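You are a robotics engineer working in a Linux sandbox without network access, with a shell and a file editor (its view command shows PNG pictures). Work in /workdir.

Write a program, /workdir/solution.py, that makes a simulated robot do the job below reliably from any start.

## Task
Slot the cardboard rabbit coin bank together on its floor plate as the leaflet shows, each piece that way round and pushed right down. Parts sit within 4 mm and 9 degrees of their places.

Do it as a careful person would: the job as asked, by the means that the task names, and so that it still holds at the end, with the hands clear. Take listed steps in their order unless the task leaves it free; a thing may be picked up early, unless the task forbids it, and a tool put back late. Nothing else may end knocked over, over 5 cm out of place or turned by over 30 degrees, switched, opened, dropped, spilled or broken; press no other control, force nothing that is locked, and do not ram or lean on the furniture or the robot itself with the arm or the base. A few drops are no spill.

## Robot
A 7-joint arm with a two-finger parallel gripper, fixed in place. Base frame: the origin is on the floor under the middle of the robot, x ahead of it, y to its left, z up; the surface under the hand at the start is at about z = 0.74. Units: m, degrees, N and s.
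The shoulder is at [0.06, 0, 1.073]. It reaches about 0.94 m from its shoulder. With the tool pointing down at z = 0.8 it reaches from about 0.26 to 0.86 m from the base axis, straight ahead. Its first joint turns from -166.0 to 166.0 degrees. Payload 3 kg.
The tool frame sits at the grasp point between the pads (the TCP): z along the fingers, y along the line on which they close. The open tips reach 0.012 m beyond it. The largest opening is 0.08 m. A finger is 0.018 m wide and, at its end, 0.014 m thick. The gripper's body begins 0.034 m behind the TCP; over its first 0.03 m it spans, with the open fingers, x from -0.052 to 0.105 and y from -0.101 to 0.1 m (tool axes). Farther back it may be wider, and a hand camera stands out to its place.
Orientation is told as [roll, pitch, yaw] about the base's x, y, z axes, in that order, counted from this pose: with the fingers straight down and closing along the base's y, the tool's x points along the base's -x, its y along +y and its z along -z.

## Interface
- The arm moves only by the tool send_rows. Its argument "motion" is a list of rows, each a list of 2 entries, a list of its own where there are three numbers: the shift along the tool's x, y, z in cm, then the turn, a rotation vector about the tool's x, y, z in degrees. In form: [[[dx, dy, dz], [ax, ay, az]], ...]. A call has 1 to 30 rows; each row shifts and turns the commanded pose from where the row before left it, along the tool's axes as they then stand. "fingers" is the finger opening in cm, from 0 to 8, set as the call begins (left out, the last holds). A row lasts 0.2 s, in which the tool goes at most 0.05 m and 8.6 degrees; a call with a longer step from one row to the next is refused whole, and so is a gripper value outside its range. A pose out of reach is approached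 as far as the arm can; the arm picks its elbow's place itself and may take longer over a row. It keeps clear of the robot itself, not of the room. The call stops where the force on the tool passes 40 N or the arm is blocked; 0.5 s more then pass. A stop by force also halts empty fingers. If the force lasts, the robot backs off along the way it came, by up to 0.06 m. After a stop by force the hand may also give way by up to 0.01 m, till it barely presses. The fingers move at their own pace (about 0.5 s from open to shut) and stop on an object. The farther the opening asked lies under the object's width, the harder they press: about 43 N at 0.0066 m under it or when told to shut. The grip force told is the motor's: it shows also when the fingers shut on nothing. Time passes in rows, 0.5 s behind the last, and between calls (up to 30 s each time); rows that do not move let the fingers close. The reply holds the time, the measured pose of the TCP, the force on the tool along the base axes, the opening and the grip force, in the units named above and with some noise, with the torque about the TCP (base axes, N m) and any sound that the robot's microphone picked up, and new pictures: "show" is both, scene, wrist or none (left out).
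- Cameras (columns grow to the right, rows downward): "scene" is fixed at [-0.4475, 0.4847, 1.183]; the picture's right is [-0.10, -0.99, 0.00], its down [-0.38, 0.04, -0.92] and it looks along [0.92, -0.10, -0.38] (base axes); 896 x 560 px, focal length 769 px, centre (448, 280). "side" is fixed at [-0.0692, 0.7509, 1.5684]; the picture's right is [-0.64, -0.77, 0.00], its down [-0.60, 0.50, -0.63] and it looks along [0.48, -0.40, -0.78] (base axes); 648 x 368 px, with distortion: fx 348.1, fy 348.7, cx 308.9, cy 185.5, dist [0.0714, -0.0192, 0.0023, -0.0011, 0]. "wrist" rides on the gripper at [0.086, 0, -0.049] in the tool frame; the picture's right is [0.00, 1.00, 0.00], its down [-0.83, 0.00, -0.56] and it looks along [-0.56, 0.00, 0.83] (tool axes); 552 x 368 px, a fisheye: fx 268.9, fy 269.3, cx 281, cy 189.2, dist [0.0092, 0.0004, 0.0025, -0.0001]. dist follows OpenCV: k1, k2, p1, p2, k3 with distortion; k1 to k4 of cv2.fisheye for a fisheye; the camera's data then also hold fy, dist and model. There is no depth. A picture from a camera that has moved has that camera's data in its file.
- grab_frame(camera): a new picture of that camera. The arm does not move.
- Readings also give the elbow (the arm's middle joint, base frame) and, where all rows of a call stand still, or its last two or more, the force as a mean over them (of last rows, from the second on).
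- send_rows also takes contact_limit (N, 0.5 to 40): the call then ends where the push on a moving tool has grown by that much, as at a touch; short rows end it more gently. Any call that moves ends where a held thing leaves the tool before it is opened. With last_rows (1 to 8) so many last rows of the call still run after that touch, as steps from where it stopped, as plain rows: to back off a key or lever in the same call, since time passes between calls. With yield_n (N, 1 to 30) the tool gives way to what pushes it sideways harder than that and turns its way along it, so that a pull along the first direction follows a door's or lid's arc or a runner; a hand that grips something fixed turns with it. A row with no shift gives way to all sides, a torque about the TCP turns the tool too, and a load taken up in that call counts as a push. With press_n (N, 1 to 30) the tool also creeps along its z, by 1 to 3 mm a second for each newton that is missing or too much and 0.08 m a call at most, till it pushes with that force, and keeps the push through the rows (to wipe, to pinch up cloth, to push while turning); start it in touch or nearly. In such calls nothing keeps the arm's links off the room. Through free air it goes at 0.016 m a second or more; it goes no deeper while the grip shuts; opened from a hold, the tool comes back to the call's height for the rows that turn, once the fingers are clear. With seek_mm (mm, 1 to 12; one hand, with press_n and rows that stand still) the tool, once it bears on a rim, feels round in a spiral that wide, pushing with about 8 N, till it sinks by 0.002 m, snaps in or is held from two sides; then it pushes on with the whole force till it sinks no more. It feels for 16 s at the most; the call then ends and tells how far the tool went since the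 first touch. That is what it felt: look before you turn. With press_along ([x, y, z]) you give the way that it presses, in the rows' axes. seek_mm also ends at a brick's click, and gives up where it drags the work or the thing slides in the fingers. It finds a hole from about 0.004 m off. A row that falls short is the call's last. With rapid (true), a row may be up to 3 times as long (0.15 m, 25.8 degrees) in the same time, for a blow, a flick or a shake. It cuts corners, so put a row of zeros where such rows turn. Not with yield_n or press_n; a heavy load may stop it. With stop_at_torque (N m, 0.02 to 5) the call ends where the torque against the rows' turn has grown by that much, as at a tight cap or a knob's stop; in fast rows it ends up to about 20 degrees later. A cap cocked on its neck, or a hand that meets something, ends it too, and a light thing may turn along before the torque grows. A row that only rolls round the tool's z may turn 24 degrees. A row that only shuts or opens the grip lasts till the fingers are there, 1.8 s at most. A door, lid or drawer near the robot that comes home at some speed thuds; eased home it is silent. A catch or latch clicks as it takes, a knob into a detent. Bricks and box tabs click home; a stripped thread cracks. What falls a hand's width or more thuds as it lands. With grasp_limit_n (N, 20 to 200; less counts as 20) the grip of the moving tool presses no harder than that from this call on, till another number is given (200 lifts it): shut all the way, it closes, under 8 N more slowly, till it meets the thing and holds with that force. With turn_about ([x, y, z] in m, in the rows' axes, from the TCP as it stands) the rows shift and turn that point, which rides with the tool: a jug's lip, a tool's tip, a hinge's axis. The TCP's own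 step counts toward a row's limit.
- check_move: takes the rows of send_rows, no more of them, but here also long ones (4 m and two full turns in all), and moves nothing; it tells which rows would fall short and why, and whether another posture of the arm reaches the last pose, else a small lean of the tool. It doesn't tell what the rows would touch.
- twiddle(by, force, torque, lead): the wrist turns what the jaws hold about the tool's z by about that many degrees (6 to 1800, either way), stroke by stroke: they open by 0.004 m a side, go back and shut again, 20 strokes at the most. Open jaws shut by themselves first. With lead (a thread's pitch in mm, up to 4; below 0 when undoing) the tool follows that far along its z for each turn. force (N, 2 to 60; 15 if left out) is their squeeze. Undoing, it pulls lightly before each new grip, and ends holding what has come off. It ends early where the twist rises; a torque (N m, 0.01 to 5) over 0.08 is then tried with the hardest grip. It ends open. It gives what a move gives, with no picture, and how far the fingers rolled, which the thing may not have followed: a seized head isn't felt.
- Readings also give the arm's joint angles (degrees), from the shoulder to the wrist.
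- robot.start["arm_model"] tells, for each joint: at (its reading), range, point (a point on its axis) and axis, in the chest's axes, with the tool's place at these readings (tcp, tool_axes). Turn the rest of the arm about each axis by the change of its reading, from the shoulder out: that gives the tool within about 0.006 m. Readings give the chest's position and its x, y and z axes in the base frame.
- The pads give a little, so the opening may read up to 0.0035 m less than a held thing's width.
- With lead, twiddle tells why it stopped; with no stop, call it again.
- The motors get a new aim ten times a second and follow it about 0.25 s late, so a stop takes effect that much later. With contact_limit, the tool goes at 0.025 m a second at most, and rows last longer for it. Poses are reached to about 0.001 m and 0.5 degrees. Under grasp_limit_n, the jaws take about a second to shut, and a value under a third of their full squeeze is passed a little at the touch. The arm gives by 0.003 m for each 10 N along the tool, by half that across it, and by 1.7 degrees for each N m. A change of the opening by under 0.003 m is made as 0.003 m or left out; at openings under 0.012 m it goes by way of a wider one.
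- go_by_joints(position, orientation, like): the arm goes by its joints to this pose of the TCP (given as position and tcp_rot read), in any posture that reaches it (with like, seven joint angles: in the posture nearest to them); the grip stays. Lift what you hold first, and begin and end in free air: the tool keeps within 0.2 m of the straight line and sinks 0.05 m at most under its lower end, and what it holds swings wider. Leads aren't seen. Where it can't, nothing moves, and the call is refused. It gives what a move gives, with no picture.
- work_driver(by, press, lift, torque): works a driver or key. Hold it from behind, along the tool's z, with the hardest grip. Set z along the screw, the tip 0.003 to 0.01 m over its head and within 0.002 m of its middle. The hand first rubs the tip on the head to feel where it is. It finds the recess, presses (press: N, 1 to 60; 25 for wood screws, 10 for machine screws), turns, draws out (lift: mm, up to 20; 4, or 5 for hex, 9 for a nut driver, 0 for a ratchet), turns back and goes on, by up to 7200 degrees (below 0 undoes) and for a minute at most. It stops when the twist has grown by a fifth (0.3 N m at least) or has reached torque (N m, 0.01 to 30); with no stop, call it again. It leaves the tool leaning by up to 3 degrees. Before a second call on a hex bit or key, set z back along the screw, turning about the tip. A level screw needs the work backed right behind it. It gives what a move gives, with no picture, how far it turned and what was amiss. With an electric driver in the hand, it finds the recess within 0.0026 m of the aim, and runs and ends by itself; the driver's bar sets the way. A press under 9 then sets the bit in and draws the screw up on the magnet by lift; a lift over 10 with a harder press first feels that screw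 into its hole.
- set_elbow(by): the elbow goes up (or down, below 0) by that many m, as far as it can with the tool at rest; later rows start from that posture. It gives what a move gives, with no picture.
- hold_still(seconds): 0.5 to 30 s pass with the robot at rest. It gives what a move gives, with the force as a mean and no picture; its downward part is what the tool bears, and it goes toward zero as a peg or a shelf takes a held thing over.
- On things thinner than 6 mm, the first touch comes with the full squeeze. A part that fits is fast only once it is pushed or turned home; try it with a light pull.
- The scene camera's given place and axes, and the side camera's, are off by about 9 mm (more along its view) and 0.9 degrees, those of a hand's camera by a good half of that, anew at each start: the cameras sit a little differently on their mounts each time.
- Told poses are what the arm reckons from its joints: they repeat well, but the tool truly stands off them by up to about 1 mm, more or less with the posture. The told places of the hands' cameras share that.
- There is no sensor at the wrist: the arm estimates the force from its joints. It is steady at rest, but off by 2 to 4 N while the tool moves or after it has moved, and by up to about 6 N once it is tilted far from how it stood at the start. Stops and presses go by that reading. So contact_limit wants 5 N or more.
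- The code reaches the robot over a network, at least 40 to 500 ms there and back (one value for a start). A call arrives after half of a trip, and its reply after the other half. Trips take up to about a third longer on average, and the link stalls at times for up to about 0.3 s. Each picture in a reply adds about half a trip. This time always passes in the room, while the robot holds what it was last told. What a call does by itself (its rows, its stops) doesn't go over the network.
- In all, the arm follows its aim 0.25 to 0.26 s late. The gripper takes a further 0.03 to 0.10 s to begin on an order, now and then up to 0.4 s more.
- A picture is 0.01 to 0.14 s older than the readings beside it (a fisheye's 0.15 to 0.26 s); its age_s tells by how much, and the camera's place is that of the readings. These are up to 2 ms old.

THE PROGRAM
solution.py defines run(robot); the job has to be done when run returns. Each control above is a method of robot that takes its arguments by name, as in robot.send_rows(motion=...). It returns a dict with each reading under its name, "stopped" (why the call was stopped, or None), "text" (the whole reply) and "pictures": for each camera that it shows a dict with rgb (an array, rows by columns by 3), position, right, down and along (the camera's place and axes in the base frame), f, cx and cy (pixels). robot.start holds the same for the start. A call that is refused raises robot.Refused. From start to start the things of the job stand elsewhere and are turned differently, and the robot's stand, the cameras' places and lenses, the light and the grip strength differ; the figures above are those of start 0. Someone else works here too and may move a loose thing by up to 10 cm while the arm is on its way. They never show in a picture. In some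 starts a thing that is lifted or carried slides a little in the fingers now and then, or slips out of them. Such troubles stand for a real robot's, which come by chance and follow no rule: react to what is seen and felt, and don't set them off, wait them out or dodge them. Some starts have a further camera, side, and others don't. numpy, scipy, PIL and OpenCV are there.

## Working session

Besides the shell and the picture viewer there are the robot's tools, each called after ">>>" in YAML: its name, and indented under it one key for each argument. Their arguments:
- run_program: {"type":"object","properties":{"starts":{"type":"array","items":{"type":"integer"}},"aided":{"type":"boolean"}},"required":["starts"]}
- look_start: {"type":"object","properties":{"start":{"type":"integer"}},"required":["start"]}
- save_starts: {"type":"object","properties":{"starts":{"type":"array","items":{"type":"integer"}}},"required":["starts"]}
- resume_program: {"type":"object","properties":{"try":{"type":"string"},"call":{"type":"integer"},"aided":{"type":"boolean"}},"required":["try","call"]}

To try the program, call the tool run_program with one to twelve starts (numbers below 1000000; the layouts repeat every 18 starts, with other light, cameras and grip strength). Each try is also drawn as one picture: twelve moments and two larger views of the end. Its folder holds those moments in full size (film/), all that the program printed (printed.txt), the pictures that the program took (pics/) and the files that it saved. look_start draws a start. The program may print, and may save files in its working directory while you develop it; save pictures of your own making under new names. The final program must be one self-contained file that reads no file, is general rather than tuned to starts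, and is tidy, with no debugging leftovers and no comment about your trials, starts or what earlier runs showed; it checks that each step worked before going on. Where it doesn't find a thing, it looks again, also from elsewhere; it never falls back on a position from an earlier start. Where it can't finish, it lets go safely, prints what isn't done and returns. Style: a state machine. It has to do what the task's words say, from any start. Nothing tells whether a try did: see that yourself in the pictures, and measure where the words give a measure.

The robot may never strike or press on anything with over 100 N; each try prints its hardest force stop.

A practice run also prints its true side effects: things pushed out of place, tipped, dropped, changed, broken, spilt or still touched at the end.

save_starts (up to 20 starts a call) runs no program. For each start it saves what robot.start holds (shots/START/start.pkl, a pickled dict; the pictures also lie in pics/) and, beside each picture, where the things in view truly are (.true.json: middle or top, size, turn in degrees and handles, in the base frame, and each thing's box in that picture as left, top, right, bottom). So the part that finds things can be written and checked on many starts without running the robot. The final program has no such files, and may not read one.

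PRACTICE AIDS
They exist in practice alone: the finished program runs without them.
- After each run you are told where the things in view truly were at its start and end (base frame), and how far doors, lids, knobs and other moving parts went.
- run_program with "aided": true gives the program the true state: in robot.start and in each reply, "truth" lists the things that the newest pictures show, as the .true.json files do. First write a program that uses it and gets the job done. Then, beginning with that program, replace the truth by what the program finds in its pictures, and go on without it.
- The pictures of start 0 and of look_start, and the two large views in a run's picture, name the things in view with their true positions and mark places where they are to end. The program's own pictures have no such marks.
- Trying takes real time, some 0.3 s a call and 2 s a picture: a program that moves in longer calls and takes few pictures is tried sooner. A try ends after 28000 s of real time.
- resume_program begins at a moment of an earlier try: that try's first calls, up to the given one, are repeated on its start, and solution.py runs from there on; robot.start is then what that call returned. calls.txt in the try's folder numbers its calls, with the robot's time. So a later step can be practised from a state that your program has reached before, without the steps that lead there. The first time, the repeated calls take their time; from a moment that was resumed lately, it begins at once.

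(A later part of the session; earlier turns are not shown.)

```bash
cd /workdir && sed -n 28,44p src/c_view.py; sed -n 128,132p src/d_arm.py; cat src/e_fit.py src/f_find.py
```

```text
        self.told = self.told if told is None else told
        self.pose = None
        rgb = picture["rgb"].astype(np.float32) + 4
        self.size = np.array(rgb.shape[1::-1])
        self.fingers = np.zeros(rgb.shape[:2], np.float32)
        for corners in box_corners((finger_boxes if self.fisheye is not None else hand_boxes)(opening) + [-2, 2]):
            pixels = self.project(apply(tool, corners), self.told)
            cv2.fillConvexPoly(self.fingers, cv2.convexHull(np.int32(pixels)), 1)
        self.cast = self.finger_colour(rgb) if cast is None else cast
        glare = rgb[..., 0] > 250
        rgb /= self.cast
        rgb[glare, 0] = np.maximum(rgb[glare, 0], 1.12 * rgb[glare, 2])
        self.rgb = cv2.GaussianBlur(rgb, (0, 0), 0.6)
        self.grey = np.log(self.rgb).mean(2)
        red, green, blue = cv2.split(np.log(cv2.GaussianBlur(rgb, (0, 0), 1.2)))
        self.green = ((green - red > 0.13) & (green - blue > -0.09)).astype(np.float32)
        self.board_warmth = np.median(warmth(self.rgb)[self.green > 0]) + 0.1 if self.green.any() else 0.0
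        joints = self.posture(self.aim)[0]
        orientation = Rotation.from_matrix((self.aim @ FINGERS_DOWN)[:3, :3]).as_euler("xyz", degrees=True)
        with suppress(self.robot.Refused):
            self.reading = self.robot.go_by_joints(position=(self.aim[:3, 3] / 1000).tolist(),
                                                   orientation=orientation.tolist(), like=joints.tolist())


# ---------------------------------------------------------------- outlines in pictures

CLEAR_EDGE = 0.04
NARROW, WIDE = (4, 3, 2, 1.5), (6, 4, 3, 2, 1.5)
STANDING = (2, 0.3, 0.15, 0.3, 1, 0.3)
ROUGHLY_STANDING = (3, 2, 0.15, 0.3, 1, 0.3)
LYING = (2, 0.15, 2, 0.3, 3, 0.3)
SEATED = (0.3, 0.3, 0.3, 1, 1, 3)
FREE = (2, 2, 2, 3, 3, 3)


def hidden(points, eye, bodies):
    """Which points are hidden from the eye by bodies, given as (slab, pose)."""
    out = np.zeros(len(points), bool)
    for slab, pose in bodies:
        origin, rays = apply(inv(pose), eye), (points - eye) @ pose[:3, :3]
        climb = np.where(abs(rays[:, 1]) < 1e-6, 1e-6, rays[:, 1])
        enters, leaves = np.clip((np.array([[-slab.half], [slab.half]]) - origin[1]) / climb, 0, 1)
        for part in (enters, (enters + leaves) / 2, leaves):
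            out |= (enters != leaves) & slab.covers(origin + rays * part[:, None])
    return out


def silhouette(view, kind, pose, others):
    """The points of a piece's outline that a view shows against what lies behind:
    in the piece's frame, as pixels, and the pixels' tangents and outward normals."""
    eye = apply(inv(pose), view.pose[:3, 3])
    wall_shown = ((eye - kind.rim) * kind.outward).sum(1) > 0
    rows = []
    for side in (-1, 1):
        edge = wall_shown != (side * eye[1] > CARD / 2)
        points = kind.rim[edge] + (0, side * CARD / 2, 0)
        rows.append(np.stack([points, points + kind.along[edge], points + 0.7 * (kind.outward[edge] + (0, side, 0))]))
    points, ahead, beside = np.concatenate(rows, 1)
    placed = apply(pose, points)
    pixels = view.project(placed)
    tangent = view.project(apply(pose, ahead)) - pixels
    normal = unit(tangent[:, ::-1] * (-1, 1))
    normal *= np.sign(((view.project(apply(pose, beside)) - pixels) * normal).sum(1))[:, None]
    keep = view.shows(pixels) & ~view.behind_fingers(pixels)
    keep &= norm(tangent, axis=1) * norm(placed - view.pose[:3, 3], axis=1) > 0.3 * view.focal[0]
    keep &= ~hidden(apply(pose, beside), view.pose[:3, 3], [(kind, pose), *others])
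    return points[keep], pixels[keep], tangent[keep], normal[keep]


def find_edges(view, pixels, tangent, normal, reach):
    """How far along each normal the clearest edge lies, and how clear it is."""
    offsets = np.arange(-reach - 1.5, reach + 1.51, 0.5)
    across = pixels[:, None] + normal[:, None] * offsets[:, None]
    colours = np.mean([sample(view.rgb, across + k * tangent[:, None]) for k in range(-2, 3)], 0)
    inner, outer = colours[:, :-4], colours[:, 4:]
    contrast = norm(outer - inner, axis=2) / (norm(colours, axis=2).mean(1, keepdims=True) + 10)
    cooling = np.minimum(warmth(inner), view.board_warmth + 0.45) - warmth(outer)
    return peak(np.sqrt(contrast * np.maximum(cooling, 0) + 0.05 * contrast ** 2), offsets[2:-2])


def outline_edges(view, kind, pose, others, reach):
    """The points of a piece's outline that have an edge near them, its pixels and normals, and how many were tried."""
    points, pixels, tangent, normal = silhouette(view, kind, pose, others)
    if not len(points):
        return points, pixels, normal, 0
    offset, clear = find_edges(view, pixels, tangent, normal, reach)
    seen = clear > CLEAR_EDGE
    return points[seen], (pixels + normal * offset[:, None])[seen], normal[seen], len(points)


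def fit_outline(views, kind, guess, spread, others, reaches=NARROW):
    """The pose near the guess at which a piece's outline lies on edges in the
    views, and the share of the outline that then does."""
    six = np.zeros(6)
    for reach in reaches:
        found = [(view, *outline_edges(view, kind, guess @ twist(six), others, reach)) for view in views]
        tried = sum(edges[-1] for edges in found)
        if tried < 12:
            return guess, 0.0

        def misfit(six):
            pose = guess @ twist(six)
            return np.concatenate([((view.project(apply(pose, points)) - pixels) * normal).sum(1)
                                   for view, points, pixels, normal, _ in found])

        six = solve(misfit, six, spread, reach / 3, rounds=3)
    return guess @ twist(six), (abs(misfit(six)) < 0.8).sum() / max(tried, 40)


# ---------------------------------------------------------------- a piece in the fingers

def likeness(before, after, kind, hold):
    """How alike the flutes in a held piece's edge look in two views of the hand's camera; `after` is posed in the tool's frame."""
    eye = after.pose[:3, 3]
    shown = (unit(apply(inv(hold), eye) - kind.rim) * kind.outward).sum(1) > 0.2
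    shown &= ~hidden(apply(hold, kind.rim + 0.7 * kind.outward), eye, [(kind, hold)])
    walls = (kind.rim[shown] + np.arange(-2, 3)[:, None, None] * kind.along[shown] / 2
             + np.array([(0, y, 0) for y in (-1, 0, 1)])[:, None, None])
    pixels = after.project(apply(hold, walls))
    first, second = (np.diff(sample(view.rgb.sum(2) ** 0.5, pixels), axis=1)[:, :, before.shows(pixels[1, 2])].ravel()
                     for view in (before, after))
    return unit(first) @ unit(second)


def register(view, bodies, reach=32):
    """Mends the pose of a fixed camera's view by the pieces and holders that it shows."""
    board = np.zeros_like(view.green)
    cv2.fillConvexPoly(board, cv2.convexHull(np.int32(view.project(GRID_POINTS))), 1)
    warm, covered = warmth(view.rgb), view.cover(bodies)
    view.board_warmth = np.median(warm[board > covered]) + 0.1
    warm = np.pad(np.clip((warm - view.board_warmth) / 0.25, 0, 1) - 0.5, reach)
    score = cv2.matchTemplate(warm, covered - board * (1 - covered), cv2.TM_CCORR)
    right, down = np.degrees((np.array(cv2.minMaxLoc(score)[3]) - reach) / view.focal)
    start, six = view.pose, np.array([0, 0, 0, down, -right, 0])
    pieces = [body for body in bodies if isinstance(body[0], Kind)]
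    for reach in WIDE:
        view.pose = start @ twist(six)
        found = [(pose, *outline_edges(view, kind, pose, bodies, reach)) for kind, pose in pieces]

        def misfit(six):
            return np.concatenate([((view.project(apply(pose, points), start @ twist(six)) - pixels) * normal).sum(1)
                                   for pose, points, pixels, normal, _ in found])

        six = solve(misfit, six, (6, 6, 10, 0.6, 0.6, 0.6), reach / 3, rounds=3)
    view.pose = start @ twist(six)
    view.note = (six, (abs(misfit(six)) < 0.8).sum() / sum(f[-1] for f in found), len(misfit(six)))  #DBG


def loose_in_pads(hold):
    """The spread of a held piece's pose: it may slide and turn in the plane of the pads."""
    return (np.array([(2, 0.3, 2), (0.3, 3, 0.3)]) @ abs(hold[:3, :3])).ravel()


def find_pinched(view, kind, hold):
    """How a pinched piece sits, and the share of its outline that bears that out. The view is posed in the tool's frame."""
    guesses = [shift(z=8) @ turn(y=swing) @ shift(z=-8) @ hold for swing in (0, 8, -8, 16, -16, 26, -26)]
    fits = [fit_outline([view], kind, guess, loose_in_pads(hold), [], (10, 7) + WIDE) for guess in guesses]
    return max(fits, key=lambda fit: fit[1] - apart(kind, fit[0], hold) / 100)


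def find_hold(views, covers, kind, hold):
    """The same for a piece that is held by its faces; `covers` tell where the views show other bodies."""
    holds = np.array([shift(x, 0, z) @ turn(y=angle) @ hold
                      for x, z, angle in product(range(-12, 13, 3), range(-3, 31, 3), range(-88, 89, 4))])
    score = 0
    for view, cover in zip(views, covers):
        warm = np.clip((warmth(view.rgb) - view.board_warmth) / 0.25, 0, 1) - 0.5
        warm = cv2.GaussianBlur(warm * (1 - view.fingers) * (1 - cover * (warm > 0)), (0, 0), 1)
        for points, weight in ((kind.inside, 1), (kind.ring, -1)):
            placed = np.einsum("nij,pj->npi", holds[:, :3, :3], points) + holds[:, None, :3, 3]
            score = score + weight * sample(warm, view.project(placed)).mean(1)

    def fitted(guess):
        (front, share), (back, other) = (fit_outline([view], kind, guess, loose_in_pads(hold), [], WIDE) for view in views)
        doubt = max(apart(kind, front, back) - 4, 0) / 30
        return (share + other) / 2 - doubt, front @ twist(untwist(inv(front) @ back) / 2)

    found = [(np.inf, hold)] + [(score[best], holds[best]) for best in np.argsort(-score)[:600]]
    for count in (20, 4):
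        found = [fitted(guess) for _, guess in distinct(kind, found, count, 4)]
    return max(found, key=lambda fit: fit[0])[::-1]


# ---------------------------------------------------------------- finding pieces

CELL = 2.0


class Space:
    """What views tell of a box of the board frame. A cell is -0.5 where one of them sees the
    board or table through it, 0 where they see known bodies, 1 where they all see something else.
    Views in which a cell stands against the room can only tell that it is empty."""

    def __init__(self, views, known, low, high):
        self.low = np.array(low, float)
        self.xs, self.ys, self.zs = (np.arange(a, b, CELL) for a, b in zip(low, high))
        images = [np.dstack([view.filled(), 1 - view.cover(known), view.fingers]) for view in views]
        self.cells = np.stack([self.layer(views, images, y) for y in self.ys], 1)

    def layer(self, views, images, y):
        points = np.stack(np.broadcast_arrays(self.xs[:, None], y, self.zs), -1)
        solid, novel, count = 1, 0, 0
        for view, image in zip(views, images):
            pixels = view.project(points)
            filled, unknown, fingers = np.moveaxis(sample(image, pixels), -1, 0)
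            shown = view.shows(pixels) & (fingers == 0) & (norm(points - view.pose[:3, 3], axis=-1) < 480)
            solid = np.minimum(solid, np.where(shown, filled, 1))
            shown &= view.against_board(points)
            novel, count = novel + shown * unknown, count + shown
        return np.float32(solid * (count >= 2) * (novel / np.maximum(count, 1) + 0.5) - 0.5)

    def at(self, points):
        return ndimage.map_coordinates(self.cells, np.moveaxis((points - self.low) / CELL, -1, 0), order=1, cval=-0.5)

    def match(self, kind, poses):
        """Near 1 for poses at which a piece is filled, with nothing new just outside its outline."""
        inside, ring = (np.einsum("nij,pj->npi", poses[:, :3, :3], points) + poses[:, None, :3, 3]
                        for points in (kind.inside, kind.ring))
        return self.at(inside).mean(1) - np.maximum(self.at(ring), 0).mean(1)


def stencils(inside):
    """The weights of Space.match for a shape's picture: on its inside and on a ring round it."""
    ring = ndimage.binary_dilation(inside, iterations=3) & ~inside
    return np.stack([inside / inside.sum(), ring / -ring.sum()])


def standing_places(space, kind):
    """Likely poses of a piece that stands in a holder along the board, with their scores."""
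    above = space.zs > 11
    cells = space.cells[..., above]
    cells = cells - 0.25 * (np.roll(cells, 5, 1) + np.roll(cells, -5, 1) + 1)
    waves = np.fft.rfft([cells, np.maximum(cells, 0)], axis=1)
    window = np.stack(np.broadcast_arrays(np.fft.ifftshift(space.xs - space.xs[len(space.xs) // 2])[:, None],
                                          0, space.zs[above]), -1)
    found = []
    for yaw, pitch in product((0,) if kind.mirrored else (0, 180), (-15, 0, 15)):
        pose = turn(z=yaw) @ turn(y=pitch)
        pose = shift(z=HOLDER_FLOOR - apply(pose, kind.rim)[:, 2].min()) @ pose
        weights = np.fft.rfft(stencils(kind.covers(apply(inv(pose), window))), axis=1).conj()
        score = np.fft.irfft(np.einsum("skyz,skz->ky", waves, weights), len(space.xs), axis=0)
        for i, j in np.argwhere((score == ndimage.maximum_filter(score, 11)) & (score > 0)):
            found.append((score[i, j], shift(space.xs[i], space.ys[j]) @ pose))
    return sorted(found, key=lambda item: -item[0])


def planes_through(space, count=3):
    """For each of the largest new lumps and each way that a card may face, the fullest plane."""
    lumps = ndimage.gaussian_filter(np.maximum(space.cells, 0) ** 2, 6)
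    cells = np.argwhere(space.cells > 0.2)
    points, weights = space.low + CELL * cells, space.cells[tuple(cells.T)]
    for _ in range(count):
        if len(points) < 30:
            return
        centre = points[lumps[tuple(cells.T)].argmax()]
        near = norm(points - centre, axis=1) < 75
        for tilt in range(0, 91, 10):
            for yaw in np.linspace(0, 360, 1 + round(35 * np.sin(np.radians(tilt))), endpoint=False):
                plane = shift(*centre) @ turn(z=yaw) @ turn(x=tilt) @ FLAT
                layers = np.int32((points[near] - centre) @ plane[:3, 1] / CELL + 40.5)
                fullest = np.convolve(np.bincount(layers, weights[near], 81), (1, 2, 1), "same").argmax()
                yield plane @ shift(y=CELL * (fullest - 40))
        cells, points, weights = cells[~near], points[~near], weights[~near]


def climb(space, kind, pose):
    """The best matching pose near a guess, and its score."""
    chance = np.random.default_rng(0)
    for size in np.geomspace(4, 0.6, 10):
        steps = np.tile(np.eye(4), (40, 1, 1))
        steps[1:, :3, :3] = Rotation.from_rotvec(chance.normal(0, size, (39, 3)), degrees=True).as_matrix()
        steps[1:, :3, 3] = chance.normal(0, size / 2, (39, 3))
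        poses = pose @ shift(*kind.centre) @ steps @ shift(*-kind.centre)
        scores = space.match(kind, poses)
        pose = poses[scores.argmax()]
    return scores.max(), pose


def loose_places(space, kind):
    """Likely poses of a piece that may lie or lean in any way, with their scores."""
    steps = np.fft.ifftshift(np.arange(-48, 48) * 2.5)
    window = np.stack(np.broadcast_arrays(steps[:, None], 0, steps), -1)
    spins = [turn(y=spin) @ turn(z=flip) @ shift(*-kind.centre)
             for spin in range(0, 360, 12) for flip in ((0,) if kind.mirrored else (0, 180))]
    weights = np.fft.rfft2([stencils(kind.covers(apply(inv(spin), window))) for spin in spins]).conj()
    found = []
    for plane in planes_through(space):
        cells = space.at(apply(plane, window))
        score = np.fft.irfft2((np.fft.rfft2([cells, np.maximum(cells, 0)]) * weights).sum(1))
        for spin in np.argsort(-score.max((1, 2)))[:3]:
            i, j = np.unravel_index(score[spin].argmax(), cells.shape)
            found.append((score[spin, i, j], plane @ shift(*window[i, j]) @ spins[spin]))
    found = [climb(space, kind, pose) for _, pose in distinct(kind, found, 40, 8)]
    return distinct(kind, found, 12, 4)


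def apart(kind, a, b):
    """How far a piece's outline lies from itself between two poses."""
    return norm(apply(a, kind.rim) - apply(b, kind.rim), axis=1).max()


def distinct(kind, found, count, spacing):
    """The best of scored poses that lie well apart."""
    kept = []
    for score, pose in sorted(found, key=lambda item: -item[0]):
        if len(kept) < count and all(apart(kind, pose, other) > spacing for _, other in kept):
            kept.append((score, pose))
    return kept


def find_kit(views, pieces, known):
    """Sets the poses of pieces that stand in holders, the surest first; gives the holders."""
    space = Space(views, known, (-420, BOARD_Y[0], 10), (420, BOARD_Y[1], 120))
    fits, holders = [], []
    for kind in dict.fromkeys(piece.kind for piece in pieces):
        for score, pose in standing_places(space, kind)[:5]:
            pose, share = fit_outline(views, kind, pose, ROUGHLY_STANDING, known + holder(kind, pose), WIDE)
            fits.append((score + share, kind, pose))
    find_kit.fits = fits  #DBG
    for rating, kind, pose in sorted(fits, key=lambda fit: -fit[0]):
        piece = next((piece for piece in pieces if piece.kind is kind and piece.pose is None), None)
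        taken = cloud(known + holders)[::3, :2]
        if piece and rating > 0.75 and norm(apply(pose, kind.rim[::6])[:, None, :2] - taken, axis=2).min() > 10:
            piece.pose = pose
            holders += holder(kind, pose)
    return holders


def levelled(kind, pose):
    """The pose laid flat on the board, the plate or a holder, if it is nearly so; else None."""
    centre, normal = apply(pose, kind.centre), pose[:3, 1] * np.sign(pose[2, 1])
    level = min((0, PLATE_TOP, kind.holder), key=lambda level: abs(level + 3 - centre[2]))
    if normal[2] < np.cos(np.radians(4)) or abs(level + 3 - centre[2]) > 2.5:
        return None
    righted = turn(*np.degrees(np.cross(normal, (0, 0, 1)))) @ shift(*-centre) @ pose
    return shift(*centre[:2], level + CARD / 2) @ righted


def supported(kind, pose, known):
    """Whether a piece at a pose can rest on the board, a holder or a known body."""
    skin = apply(pose, kind.skin)
    return -8 < skin[:, 2].min() < 12 or KDTree(cloud(known)).query(skin)[0].min() < 5


def find_loose(views, kind, known, low, high, hints=(), least=0.7):
    """The pose of a piece that lies, leans or stands anyhow within a box, or None."""
    space, fits = Space(views, known, low, high), []
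    for pose in [pose for _, pose in loose_places(space, kind)] + list(hints):
        pose, share = fit_outline(views, kind, pose, FREE, known, WIDE)
        flat = levelled(kind, pose)
        if flat is not None:
            pose = fit_outline(views, kind, flat, LYING, known)[0]
        if share > 0.33 and overlap(kind, pose, known) < 0.15 and supported(kind, pose, known):
            fits.append((share + space.match(kind, pose[None])[0], pose))
            fits[-1] = (Rated(fits[-1][0], share), pose)  #DBG
    find_loose.fits = distinct(kind, fits, 4, 4)  #DBG
    rating, pose = max(fits, key=lambda fit: fit[0], default=(0, None))
    return pose if rating > least else None
class Rated(float):  #DBG
    def __new__(c, v, share): o = float.__new__(c, v); o.share = share; return o  #DBG
```

```bash
cd /workdir && cat src/f_grips.py; cat src/x_dev.py src/x_drop.py
```

```text
# ---------------------------------------------------------------- gripping a piece that is not in its holder

MOST_TILT, MOST_SLANT = 68, 33
PROP_HEIGHT, PROP_LEAN = 10, 15
PAD = np.array(list(product(range(-8, 9, 4), [0], range(-6, 11, 4))))


def upright(heading):
    return turn(z=heading) @ turn(x=180)


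def tilt(tool):
    return np.degrees(np.arccos(np.clip(-tool[2, 2], -1, 1)))


def wide(grip):
    """The opening with which the fingers come to a grip."""
    return min(grip.span + 11.5, 80)


def lowest(tool, opening):
    """The height of the hand's lowest point."""
    return apply(tool, box_corners(hand_boxes(opening)))[..., 2].min()


def face_grips(kind):
    """Grips across the card from all round its outline, each with a measure of its flaws."""
    for lean in range(-180, 180, 10):
        rim = apply(turn(y=-lean), kind.rim)
        for x, depth in product(np.arange(rim[:, 0].min() + 6, rim[:, 0].max() - 5, 9), (2, 12, 22)):
            spot = apply(turn(y=lean), (x, 0, rim[abs(rim[:, 0] - x) < 9, 2].max() - depth))
            for heading in (0, 180):
                grip = by_faces(spot[0], spot[2], lean, heading)
                covered = kind.covers(apply(grip.pose, PAD)).mean()
                if covered > 0.4:
                    yield grip, 20 * (1 - covered) + 0.1 * norm(spot - kind.centre)


def pinches(kind, width):
    """Where pads so wide can pinch a piece's outline: the place between them, the span, and the
    angle of friction that it takes to keep the piece from sliding or turning out."""
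    outline = np.vstack([kind.rim + part * kind.along for part in (-0.8, -0.4, 0, 0.4, 0.8)])
    for spin in range(0, 180, 3):
        x, _, z = apply(turn(y=-spin), outline).T
        levels = np.arange(z.min() + 1, z.max() + 1, 1.5)
        met = abs(z - levels[:, None]) < max(width / 2, 2)
        left, right = np.where(met, x, np.inf).min(1), np.where(met, x, -np.inf).max(1)
        spans = right - left
        for i in range(1, len(levels) - 1):
            slope = max(abs(side[i - 1:i + 2] - side[i]).max() for side in (left, right)) / 1.5
            if 8 < spans[i] < 77 and slope < 1:
                contacts = [z[met[i] & (abs(x - side[i]) < 0.3)] for side in (left, right)]
                skew = max(contacts[0].min() - contacts[1].max(), contacts[1].min() - contacts[0].max(), 0) / spans[i]
                slant = np.degrees(np.arctan(skew) + np.arctan(slope))
                if slant < MOST_SLANT:
                    yield turn(y=spin) @ shift(left[i] + spans[i] / 2, 0, levels[i]), spans[i], slant


def edge_grips(kind):
    """Pinches with the fingertips so deep under the card's middle, each with a measure of its flaws."""
    for lean, (depth, shallow) in product((-50, -25, 0, 25), ((1.3, 15), (6, 0))):
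        slope = np.tan(np.radians(abs(lean)))
        ahead, behind = ((depth + 1) * slope, (depth + 1) / slope) if lean else (9, 9)
        tip = shift(np.sign(lean) * (behind - ahead) / 2, 0, -depth) @ turn(y=lean) @ upright(0)
        rated = [(shallow + slant ** 2 / 6 + 0.3 * norm(between[:3, 3] - kind.centre) + 3 * max(span - 70, 0), between, span)
                 for between, span, slant in pinches(kind, ahead + behind) if not lean or slant < 12 and span > 24]
        kept = []
        for flaw, between, span in sorted(rated, key=lambda pinch: pinch[0]):
            if all(np.hypot(*gap(between, other)) > 9 for other in kept):
                kept.append(between)
                for side, heading in product((0, 180), (-90, 90)):
                    pose = between @ turn(z=side) @ inv(FLAT) @ turn(z=heading) @ tip @ shift(-9 * np.sign(lean), 0, -12)
                    yield Grip(pose, span), 15 + flaw + lean ** 2 / 150


def stances(kind):
    """The poses in which a piece can lie or stand on the board, over the origin, or lean on a holder that begins there."""
    for side in (0, 180):
        yield shift(z=CARD / 2) @ turn(y=side) @ FLAT @ shift(*-kind.centre)
    hull = cv2.approxPolyDP(np.float32(kind.corners[ConvexHull(kind.corners).vertices]), 0.8, True)[:, 0]
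    for a, b in zip(hull, np.roll(hull, -1, 0)):
        if kind is not BACK and 3 < (kind.centre[::2] - a) @ unit(b - a) < norm(b - a) - 3:
            pose = turn(y=np.degrees(np.arctan2(*(b - a)[::-1]))) @ shift(*-kind.centre)
            pose = shift(z=-apply(pose, kind.rim)[:, 2].min()) @ pose
            yield pose
            if apply(pose, kind.centre)[2] < 30:
                yield from (shift(0, -4.6, 0.5) @ turn(x=-PROP_LEAN) @ turn(z=side) @ pose for side in (0, 180))


def propped(stance):
    return 0.1 < abs(stance[2, 1]) < 0.9


def strain(pose, grips, most_short=0, prop=False):
    """The effort of each grip on a piece at a pose. The hand may stop so far short of the board, or of a prop."""
    efforts = np.full(len(grips), np.inf)
    for index, grip in enumerate(grips):
        tool = pose @ grip.pose
        if tilt(tool) < MOST_TILT:
            corners = apply(tool, box_corners(hand_boxes(wide(grip))))
            short = max(0.3 - (corners[..., 2] - prop * PROP_HEIGHT * (corners[..., 1] > 1)).min(), 0)
            if short <= most_short:
                efforts[index] = 3 * short + 0.1 * tilt(tool) + max(tilt(tool) - 50, 0)
    return efforts


def props(fixtures):
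    """Frames at the sides of the low holders, their y pointing into the holder."""
    for (slab, pose), yaw in product(fixtures, (0, 90, 270, 180)):
        along, across = slab.corners.max(0)[::-1 if yaw % 180 else 1]
        if 2 * slab.half == PROP_HEIGHT:
            yield from (shift(*pose[:2, 3]) @ turn(z=yaw) @ shift(x, -across) for x in {0, max(along - 12, 0), min(12 - along, 0)})


def bare_spots(radius, world):
    """Frames on the open part of the board for a piece of this size."""
    for y, x in product((-138, BOARD_Y[0] + radius + 8, -120), (0, -50, 50)):
        if norm(world[:, :2] - (x, y), axis=1).min() > min(radius + 10, 50):
            yield from (shift(x, y) @ turn(z=yaw) for yaw in (90, 270, 60, 120, 240, 300, 30, 150, 210, 330, 0, 180))


def easiest(efforts):
    """The indices of the finite efforts, from the least up."""
    order = np.argsort(efforts, axis=None)[:np.isfinite(efforts).sum()]
    return zip(*np.unravel_index(order, efforts.shape))


class Regrips:
    """The ways from stance to stance that lead a piece to its seat, which is stance 0. For each stance,
    `effort` tells what is still to do from it, and `onward` the same for each grip with which that may begin."""

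    def __init__(self, piece):
        kind = piece.kind
        rated = [(grip, 0) for grip in kind.grips] + [(grip, flaw) for grip, flaw in (*face_grips(kind), *edge_grips(kind))
                                                      if clearance(grip.pose, wide(grip), kind.skin[::2]) > 1]
        self.grips, self.stances = [grip for grip, _ in rated], [piece.seat, *stances(kind)]
        self.flaws = np.array([flaw for _, flaw in rated])
        self.leavings = np.array([self.leaving(stance, self.grips) + 60 for stance in self.stances])
        built = cloud((other.kind, other.seat) for other in takewhile(lambda other: other.name != piece.name, leaflet()))
        for index in np.flatnonzero(np.isfinite(self.leavings[0])):
            grip = self.grips[index]
            free = kind is not BACK and clearance(piece.seat @ grip.pose, wide(grip), built[::2]) > 2
            self.leavings[0, index] += 40 if free else np.inf
        self.leavings[0, :len(kind.grips)] = 0
        takings = np.array([strain(stance, self.grips, 0, propped(stance)) + self.flaws for stance in self.stances])
        self.effort = np.r_[0, np.full(len(self.stances) - 1, np.inf)]
        for _ in range(5):
            self.onward = takings + (self.leavings + self.effort[:, None]).min(0)
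            self.effort[1:] = self.onward[1:].min(1)

    @staticmethod
    def leaving(stance, grips):
        """The effort of leaving a piece in a stance with each grip. One that is to stand free must be set right down."""
        return strain(stance, grips, 5 if propped(stance) else 20 if abs(stance[2, 1]) > 0.9 else 1, propped(stance))

    def distrust(self, grip, stance):
        """Puts a way that has been tried, and the grips like its grip, behind the others."""
        self.effort[stance] += 40
        self.flaws += [30 * (abs(other.span - grip.span) < 1 and gap(other.pose, grip.pose)[0] < 25) for other in self.grips]

    def ways_from(self, poses):
        """Numbers of one of the poses, of a stance and of a grip that leads from the one to the other, the easiest first."""
        taking = np.array([strain(pose, self.grips) + self.flaws for pose in poses])
        return easiest(taking[:, None] + self.leavings + self.effort[:, None])

    def grips_for(self, stance):
        """The grips that best lead on from a stance."""
        return [self.grips[index] for index, in easiest(self.onward[stance])
                if self.onward[stance, index] < self.onward[stance].min() + 30][:16]

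    def stances_for(self, grip):
        """Numbers of the stances on the board in which a grip can leave the piece, the easiest first."""
        efforts = np.array([self.leaving(stance, [grip])[0] for stance in self.stances]) + self.effort
        return [stance for stance, in easiest(efforts) if stance]


regrips = cache(Regrips)


def ways_out(kind, pose, world):
    """Level shifts that take a piece clear of other bodies and keep it on the board, the best first."""
    skin = apply(pose, kind.skin[::2])
    higher, around = KDTree(world[world[:, 2] > skin[:, 2].min() + 1.5]), KDTree(world[:, :2])
    least = min(higher.query(skin)[0].min(), 3) - 0.7
    options = []
    for bearing in range(0, 360, 15):
        for length in range(6, 121, 6):
            way = apply(turn(z=bearing), (length, 0, 0))
            moved = skin + way
            on_board = (moved[:, :2] > (BOARD_X[0], BOARD_Y[0])) & (moved[:, :2] < (BOARD_X[1], BOARD_Y[1]))
            if higher.query(moved)[0].min() < least - 1.5 * (length < 10):
                break
            if length % 18 == 0 and on_board.all():
                free = np.minimum(around.query(moved[:, :2])[0], 40)
                options.append((free.mean() + free.min() - 0.1 * length, way))
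    return [way for _, way in sorted(options, key=lambda option: -option[0])]


def touches(kind, pose, world):
    """Tool poses in which the shut fingertips bear on a piece from above and meet nothing else, the best first."""
    skin, options = apply(pose, kind.skin[::2]), []
    for spot, lean, heading in product(kind.inside[::len(kind.inside) // 9], (0, 25, -25, -42), range(0, 360, 15)):
        touch = (shift(*apply(pose, spot) + (0, 0, CARD / 2)) @ turn(z=heading) @ turn(y=lean)
                 @ upright(0) @ shift(-9 * np.sign(lean), 0, -12))
        if clearance(touch, 0, skin) > -3:
            free = clearance(touch, 0, world)
            options += [(min(free, 6) - abs(lean) / 20 - norm(spot - kind.centre) / 8, touch)] * int(free > 0.5)
    return [touch for _, touch in sorted(options, key=lambda option: -option[0])]

import pickle,sys,time
np.set_printoptions(precision=1,suppress=True,linewidth=200)
class Spy:
    def __init__(s,robot,job): s.robot=robot; s.job=job; s.start=robot.start; s.Refused=robot.Refused
    def go_by_joints(s,**o): s.job.say('   joints'); return s.robot.go_by_joints(**o)
    def send_rows(s,motion,**o):
        j=s.job; R=j.hook(motion,o) or s.robot.send_rows(motion=motion,**o)
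        j.say('   call',len(motion),{k:v for k,v in o.items() if v!='none'},'t',R['time_s'],'F',R['wrist_force'],'w',R['gripper_width'],R['grasp_force'],'j',R['joint angles'],'STOP '+R['stopped'] if R['stopped'] else '',
              [l for l in R['text'].split('\n') if l.split(':')[0] not in ('time_s','position','tcp_rot','wrist_force','wrist_torque','gripper_width','grasp_force','joint angles','elbow',"joints allow a turn about the tool's z of",'chest position','chest axes','truth','mean force') and not l.startswith('stop')] or '')
        return R
class Dev(Job):
    def __init__(s,robot):
        s.tags=[]; s.lines=[]; s.state='start'; s.count={}; s.real=robot; s.file=open('log.pks','wb')
        super().__init__(Spy(robot,s))
    def hook(s,motion,o): return None
    def say(s,*a): s.lines.append(' '.join(str(x) for x in a)[:700])
    def enter(s,state):
        s.state=state.__name__; s.say('==',s.state,s.piece.name if s.piece else '')
        if s.state=='grasp': s.say('   grip span',round(s.grip.span,1),'tool',untwist(s.piece.pose@s.grip.pose@turn(x=180)),'aside',None if s.aside is None else untwist(s.aside))
    def note(s,tag,a,b,q): s.say('  ',tag,untwist(inv(a)@b),round(float(q),2))
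    def found(s,pose):
        for r,P in find_loose.fits: s.say('   found %.2f share %.2f'%(r,r.share),middle(s.piece.kind,P),'n',(100*P[:3,1]).round())
    def picture(s,*a,**o):
        v=super().picture(*a,**o); R=s.arm.reading
        i=s.pieces.index(s.piece)-1 if s.piece else -1; key='%d %s'%(i,s.state); n=s.count[key]=s.count.get(key,-1)+1
        s.sync()
        s.last=(dict(tag=key+str(n),cast=v.cast,pic=R['pictures']['wrist'],tool=s.arm.pose,opening=s.arm.opening,pose=v.pose,pred=v.pose,E=s.mount,truth=R.get('truth'),hold=s.hold,time=R['time_s'],poses=[p.pose for p in s.pieces],seated=[p.seated for p in s.pieces],
                     fixtures=[(k.corners,2*k.half,P) for k,P in s.fixtures]),v)
        s.say('   pic',key+str(n))
        return v
    def scene_picture(s,*a):
        v=super().scene_picture(*a); R=s.arm.reading
        i=s.pieces.index(s.piece)-1 if s.piece else -1; key='%d scene'%i; n=s.count[key]=s.count.get(key,-1)+1; s.sync()
        pickle.dump(dict(tag=key+str(n),cast=1,pic=R['pictures']['scene'],tool=s.arm.pose,here=s.here,opening=s.arm.opening,pose=v.pose,told=v.told,hold=s.hold,slid=s.true,truth=R.get('truth'),poses=[p.pose for p in s.pieces],
                     fixtures=[(k.corners,2*k.half,P) for k,P in s.fixtures]),s.file)
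        return v
    true=None
    def measured(s,hold,share):
        if hold is not None: s.say('   measured',untwist(hold@inv(s.hold))[[0,2,4]],'share %.2f'%share,'at',s.here[:3,3].round(),'' if s.true is None else 'err %s'%untwist(hold@inv(s.true))[[0,2,4]])
    last=None
    def sync(s):
        if s.last: s.last[0]['pose']=s.last[1].pose; pickle.dump(s.last[0],s.file); s.last=None
MAKE=Dev
def run(robot):
    x=MAKE(robot)
    try: x.run()
    finally:
        x.sync(); x.file.close(); open('log.txt','w').write('\n'.join(x.lines))
        print('drawn',round(x.drawn,1),'probes',sum(l.startswith('   lower') for l in x.lines)-sum(l.startswith('== insert') for l in x.lines),'t',x.arm.reading['time_s'])

class Trial(Dev):
    def __init__(s,robot):
        super().__init__(robot); seed=int(abs(robot.start['position'][0]*1e4)+robot.start['pictures']['wrist']['rgb'].sum())
        s.rng=np.random.default_rng(seed+SALT); s.res=[]; s.setup()
    def run(s):
        state=s.locate
        while state:
            s.enter(state)
            try: state=state()
            except Surprise as e:
                s.say('!!',e); s.res.append(str(e)[:14]); s.setbacks+=1
                state=s.recover if s.setbacks<=MOST_SETBACKS else s.push_back
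            if state in (s.stand_aside,s.drag): s.res.append(state.__name__[-5:].strip('_'))
            if state==s.push_back and s.piece is not None and not s.piece.seated:
                s.res.append('GAVE UP')
                if s.holding or any(s.piece.name in p.into for p in s.pieces): break
                s.piece.seated=True; s.piece.pose=shift(0,900)@FLAT; state=s.choose
        print(' '.join(s.res).replace('stopped in row','stop')); print('undone',[p.name for p in s.pieces if not p.seated][:1])
class Drop(Trial):
    """lets chosen pieces fall once during the carry"""
    def setup(s): s.todo=set(s.rng.choice(POOL,DROPS,replace=False).tolist())
    def hook(s,motion,o):
        if s.state!='carry' or s.pieces.index(s.piece) not in s.todo or len(motion)<12: return None
        s.todo.discard(s.pieces.index(s.piece)); n=int(s.rng.integers(5,len(motion)-5)); s.res.append('| %s %d/%d'%(s.piece.name,n,len(motion)))
        s.real.send_rows(motion=motion[:n]); s.real.send_rows(motion=motion[n:n+3],fingers=min(s.grip.span+30,80)/10)
        R=dict(s.real.send_rows(motion=[STILL]*3,fingers=0)); R['stopped']='.'; return R
POOL=[7,8,9,10,14]; DROPS=5; SALT=0
MAKE=Drop
```

```bash
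cd /workdir && sed -n 1,340p src/g_job.py
```

```text
# ---------------------------------------------------------------- the job

FAST, SLOW, CREEP = 45, 8, 2
BOARD_HEIGHT = 747
EASY_REACH, MOST_DRAWN = 645, 43
PROBES = [(0, 0), (0, 0.7), (0, -0.7), (1.2, 0), (-1.2, 0), (0, 1.4), (0, -1.4), (0, 2.2), (0, -2.2)]
MOST_SETBACKS, MOST_GRASPS, MOST_MEASURES = 8, 10, 3


class Surprise(Exception):
    """Something did not go as planned; the job goes on by way of the state `recover`."""


def raised(pose, height):
    return shift(z=max(height - pose[2, 3], 0)) @ pose


def displaced(pose, six):
    """A pose shifted, and turned about its own origin, along the board's axes."""
    return shift(*pose[:3, 3]) @ twist(six) @ shift(*-pose[:3, 3]) @ pose


class Job:
    """The state machine. Each state is a method that returns the next one."""

    def __init__(self, robot):
        self.arm = Arm(robot)
        self.pieces, self.fixtures = leaflet(), list(STOPS)
        self.start_view = View(robot.start["pictures"]["wrist"], self.arm.pose, self.arm.opening)
        self.camera = inv(self.arm.pose) @ self.start_view.told
        self.mount = np.eye(4)
        self.board = self.scene = self.piece = self.grip = self.hold = self.held = self.aside = None
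        self.spots, self.hints, self.taken = [], [], FLAT
        self.drawn = self.felt = 0.0
        self.blocked = False
        self.setbacks = self.grasps = self.measures = 0
        self.resume = self.locate

    def run(self):
        state = self.locate
        while state:
            self.enter(state)  #DBG
            try:
                state = state()
            except (Surprise, self.arm.robot.Refused) as surprise:
                print(f"{state.__name__}, {self.piece.name if self.piece else 'board'}: {str(surprise)[:60]}")
                self.setbacks += 1
                state = self.recover if self.setbacks <= MOST_SETBACKS else self.leave
        undone = [piece.name for piece in self.pieces if not piece.seated]
        print("Not done: " + ", ".join(undone) if undone else "The rabbit is put together.")

    # ------------------------------------------------------------ moving

    @property
    def here(self):
        return inv(self.board) @ self.arm.pose

    @property
    def aim(self):
        return inv(self.board) @ self.arm.aim

    @property
    def holding(self):
        if self.hold is None:
            return False
        least, most = (-3.6, 1.5) if self.grip.span == CARD else (-7, 4)
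        return least < self.arm.opening - self.grip.span < most

    def bodies(self, but=None):
        return self.fixtures + [(piece.kind, piece.pose) for piece in self.pieces
                                if piece.pose is not None and piece is not but]

    def room(self, *tools):
        return min(self.arm.posture(self.board @ tool)[1] for tool in tools)

    def reachable(self, tools):
        return max(tools, key=lambda tool: min(self.room(tool), 8))

    def feel(self, *legs, **options):
        """A move that may end early; tells why it did."""
        return self.arm.move(*[(self.board @ pose, step) for pose, step in legs], **options)

    def go(self, *legs, **options):
        why = self.feel(*legs, **options)
        if why:
            raise Surprise(why)

    def clear_height(self, start, goal):
        """How high the tool has to be to pass over all that stands near its way."""
        way = np.linspace(start[:2, 3], goal[:2, 3], 12)
        top = 115 if any(piece.pose is None for piece in self.pieces) else 40
        for slab, pose in self.bodies(self.piece if self.hold is not None else None):
            rim = apply(pose, slab.rim)
            if norm(rim[::8, None, :2] - way, axis=2).min() < 140:
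                top = max(top, rim[:, 2].max())
        hanging = max(tool[2, 3] - lowest(tool, self.arm.opening) for tool in (start, goal))
        if self.hold is not None:
            hanging = max(hanging, *(tool[2, 3] - apply(tool @ self.hold, self.piece.kind.rim)[:, 2].min() + 12
                                     for tool in (start, goal)))
        return top + hanging + 22

    def way_to(self, goal):
        height = self.clear_height(self.aim, goal)
        return [(raised(self.aim, height), FAST), (raised(goal, height), FAST), (goal, 30)]

    def mind_elbow(self):
        if abs(self.arm.reading["joint angles"][2]) > 40:
            self.feel((raised(self.aim, self.clear_height(self.aim, self.aim) + 50), FAST))
            self.arm.unwind()

    # ------------------------------------------------------------ looking

    def picture(self, *legs, **options):
        self.go(*legs, show="wrist", **options)
        view = View(self.arm.reading["pictures"]["wrist"], self.arm.pose, self.arm.opening, self.start_view.cast)
        view.pose = inv(self.board) @ view.told @ self.mount
        return view

    def scene_picture(self, *legs):
        self.go(*legs, show="scene")
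        view = View(self.arm.reading["pictures"]["scene"], self.arm.pose, self.arm.opening, 1, self.scene and self.scene.told)
        view.pose = inv(self.board) @ view.told
        return view

    def look(self, *legs, **options):
        """Moves, takes a picture and sets the board's place by it; a change has to show twice."""
        view = self.picture(*legs, **options)
        for _ in range(3):
            expected = view.pose
            if fit_grid(view):
                self.board = view.told @ self.mount @ inv(view.pose)
                if gap(expected, view.pose)[0] < 3:
                    return view
            view = self.picture()
        raise Surprise("the board is not where it was")

    def look_from(self, eyes, **options):
        return [self.look(*self.way_to(eye), **options) for eye in eyes]

    def eye(self, place, heading, target=None):
        """The tool's pose with the camera at a place; with a target, leaned most of the way toward it."""
        pose = upright(heading)
        if target is not None:
            axis = np.cross((pose @ self.camera)[:3, 2], unit(np.subtract(target, place)))
            pose = turn(*np.degrees(axis) * 0.8) @ pose
        pose = shift(*place - (pose @ self.camera @ self.mount)[:3, 3]) @ pose
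        return raised(pose, self.clear_height(pose, pose))

    def eyes_round(self, centre, out, up):
        """Tool poses in a ring round a point, as far as the arm and the leaflet allow."""
        eyes = [self.eye(centre + apply(turn(z=heading), (out, 0, up)), heading, centre)
                for heading in range(-210, 121, 30)]
        return [eye for eye in eyes if (eye @ self.camera)[1, 3] < BOARD_Y[1] + 25 and self.room(eye) > 8]

    def eyes_on(self, piece, count):
        """The tool poses that show most of a piece."""
        centre = middle(piece.kind, piece.pose)

        def shown(eye):
            view = copy(self.start_view)
            view.pose = eye @ self.camera
            tangents = silhouette(view, piece.kind, piece.pose, self.bodies(piece))[2]
            return norm(tangents, axis=1).sum() * abs(unit(view.pose[:3, 3] - centre) @ piece.pose[:3, 1])

        return sorted(self.eyes_round(centre, 150, 130), key=shown, reverse=True)[:count]

    def overview(self, tool):
        view = self.picture(*self.way_to(tool))
        return view if find_board(view) else None

    def find_again(self):
        for x, y, z in ((0, -150, 230), (0, -150, 330), (150, -200, 330), (-150, -200, 330)):
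            tool = shift(x, y, z) @ upright(-90)
            view = self.overview(raised(tool, self.clear_height(tool, tool)))
            if view:
                self.board = view.told @ self.mount @ inv(view.pose)
                return
        raise Surprise("the board is not in sight")

    # ------------------------------------------------------------ the board and the kit

    def first_views(self):
        if not self.setbacks:
            self.start_view.pose = inv(self.board) @ self.start_view.told
            yield self.start_view
        for bearing in self.arm.bearing(self.arm.pose) + np.array([0, -25, -50, 15, -75]):
            yield self.picture((turn(z=bearing) @ shift(450, 0, 330) @ upright(180), FAST))

    def locate(self):
        """Finds the board, in the first picture or else from places over the table."""
        self.board = shift(z=BOARD_HEIGHT)
        view = next(filter(find_board, self.first_views()), None)
        if view is None:
            raise Surprise("the board is not in sight")
        self.board = view.told @ inv(view.pose)
        return self.calibrate

    def calibrate(self):
        """Finds how the camera sits on the hand. Views between which only the wrist rolls count most."""
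        spot = shift(0, -100, 175 + 15 * self.setbacks)
        stands = [(spot @ upright(heading), 1) for heading in (-180, -90, 0)]
        for leans in ((-22, -17, -12), (28, 22, 16)):
            tools = [spot @ shift(y=2.5 * lean) @ turn(x=lean) @ upright(-90) for lean in leans]
            stands.append((self.reachable(tools), 0.4))
        views = [(self.overview(tool), weight) for tool, weight in stands]
        if not all(view for view, _ in views):
            raise Surprise("the board is not in sight")

        def misfit(x):
            return np.concatenate([
                untwist(inv(self.board @ twist(x[6:]) @ view.pose) @ view.told @ twist(x[:6]))
                * (1, 1, 1, 5, 5, 5) * weight for view, weight in views])

        x = solve(misfit, np.zeros(12), 100)
        if abs(misfit(x)).max() > 2:
            raise Surprise("the views disagree")
        self.mount, self.board = twist(x[:6]), self.board @ twist(x[6:])
        return self.draw_nearer

    def slide_board(self, edge, by):
        """Slides the board along its y, with the corners of both fingertips behind an edge."""
        way = np.sign(by)
        touch = edge @ upright(-90) @ shift(9 * way, 0, -12)
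        behind = shift(y=-7 * way) @ touch
        self.look(*self.way_to(shift(z=30) @ behind), fingers=8)
        before = self.board
        self.go((behind, 4), contact_limit=10)
        self.feel((shift(y=by + 2.5 * way) @ touch, CREEP), contact_limit=22)
        off = shift(y=-7 * way) @ self.aim
        self.go((off, SLOW), (shift(z=30) @ off, SLOW))
        self.find_again()
        self.drawn += (inv(self.board) @ before)[1, 3]

    def draw_nearer(self):
        """Draws the board closer, by the plate's far stops, if its last row is at the arm's full stretch."""
        self.resume = self.draw_nearer
        for _ in range(3):
            too_far = -apply(inv(self.board), self.arm.points[1])[1] - EASY_REACH
            by = min(too_far, MOST_DRAWN - self.drawn)
            if by > 5:
                self.slide_board(shift(0, PLATE_HALF[1] + 8, 2.5), -by)
        return self.survey

    def survey(self):
        """Finds the pieces from four places over each half of the board, and from others if need be."""
        self.resume = self.survey
        views = []
        for x in (240, 170):
            for side, heading in ((1, 180), (-1, 0)):
                stands = [[((side * (x - 120), y, 250), heading) for y in (70, 40, 10, -20, -50)],
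                          [((side * x, y, 300), -90, (side * x, y + 10, 0)) for y in (-60, -100, -140)],
                          [((side * x, y, 230), -90, (side * x, 40, 50)) for y in (-130, -160, -190)],
                          [((side * x, y, 200), -90, (side * x, -110, 20)) for y in (-290, -260, -230)]]
                eyes = [self.reachable([self.eye(*stand) for stand in options]) for options in stands[::side]]
                views += self.look_from([eye for eye in eyes if self.room(eye) > 3], fingers=8)
            self.fixtures += find_kit(views, [piece for piece in self.missing if piece.kind is not BACK], self.bodies())
            for piece in self.missing:
                if piece.kind is BACK:
                    self.find_back(piece, views)
            if not self.missing:
                break
        for first, second in zip(self.pieces, self.pieces[1:]):
            if first.kind is second.kind and self.distance(first) > self.distance(second):
                first.pose, second.pose = second.pose, first.pose
        self.scene = self.scene_picture(*self.way_to(shift(0, -150, 330) @ upright(-90)))
        register(self.scene, self.bodies())
        self.scene.told = self.board @ self.scene.pose
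        return self.choose

    def distance(self, piece):
        return np.inf if piece.pose is None else norm((self.board @ piece.pose)[:2, 3] - self.arm.points[1, :2])

    @property
    def missing(self):
        return [piece for piece in self.pieces if piece.pose is None]

    def find_back(self, piece, views):
        pose = find_loose(views, BACK, self.bodies(), (BOARD_X[0], BOARD_Y[0], 0), (BOARD_X[1], BOARD_Y[1], 40))
        if pose is not None:
            piece.pose = nearest_twin(BACK, pose, FLAT)
            self.fixtures += holder(BACK, pose)

    # ------------------------------------------------------------ one piece

    def choose(self):
        self.piece = next((piece for piece in self.pieces if not piece.seated), None)
        self.setbacks = self.grasps = 0
        if self.piece is None:
            return self.push_back
        self.resume = self.miss
        self.mind_elbow()
        return self.miss if self.piece.pose is None else self.inspect

    def inspect(self):
        """Takes a close look at the piece in its holder."""
        piece = self.piece
        views = self.look_from(self.eyes_on(piece, 1), fingers=wide(piece.kind.grips[0]) / 10)
        pose, share = fit_outline(views, piece.kind, piece.pose, LYING if piece.kind is BACK else STANDING,
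                                  self.bodies(piece))
        self.note("inspect", piece.pose, pose, share)  #DBG
        if share < 0.25:
            raise Surprise("not where it was")
        piece.pose = pose
        return self.plan

    def fits(self, world, margin, pose, grip):
        """Whether the open hand can come to a grip on the piece at a pose, and rise from there."""
        tool, opening = pose @ grip.pose, wide(grip)
        way = [shift(z=up) @ tool @ shift(z=-back) for back, up in ((0, 0), (40, 0), (0, 25), (15, 0), (40, 40))]
        return (tilt(tool) < MOST_TILT and lowest(tool, opening) > 0.3
                and all(clearance(stop, opening, world) > margin for stop in way) and self.room(*way[:2]) > 1)

    def plan(self):
        """Picks a grip that leads to the seat, or else one with which the piece can be stood aside."""
        piece, kind = self.piece, self.piece.kind
        self.grasps += 1
        if self.grasps > MOST_GRASPS:
            return self.push_back
        world = cloud(self.bodies(piece))
        usual = [grip for grip in kind.grips if self.fits(world, -1, piece.pose, grip)]
        if usual:
            self.aside, self.grip = None, max(usual, key=lambda grip: min(8, self.room(
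                shift(z=60) @ piece.pose @ grip.pose, piece.pose @ grip.pose, piece.seat @ grip.pose)))
            return self.grasp
        ways, poses = regrips(piece), twins(kind, piece.pose)
        takes = cache(lambda twin, index: self.fits(world, 1, poses[twin], ways.grips[index]))
        for twin, stance, index in islice((way for way in ways.ways_from(poses) if takes(*way[::2])), 60):
            self.grip = ways.grips[index]
            self.aside = self.free_place(self.grip, stance, world) if stance else None
            if self.aside is not None or not stance and self.fits(world, 1, piece.seat, self.grip):
                piece.pose = poses[twin]
                ways.distrust(self.grip, stance)
                return self.grasp
        return self.drag

    def free_place(self, grip, stance, world):
        """Where on the board a grip can leave the piece in a stance for the next one to take it, or None."""
        kind, ways = self.piece.kind, regrips(self.piece)
```

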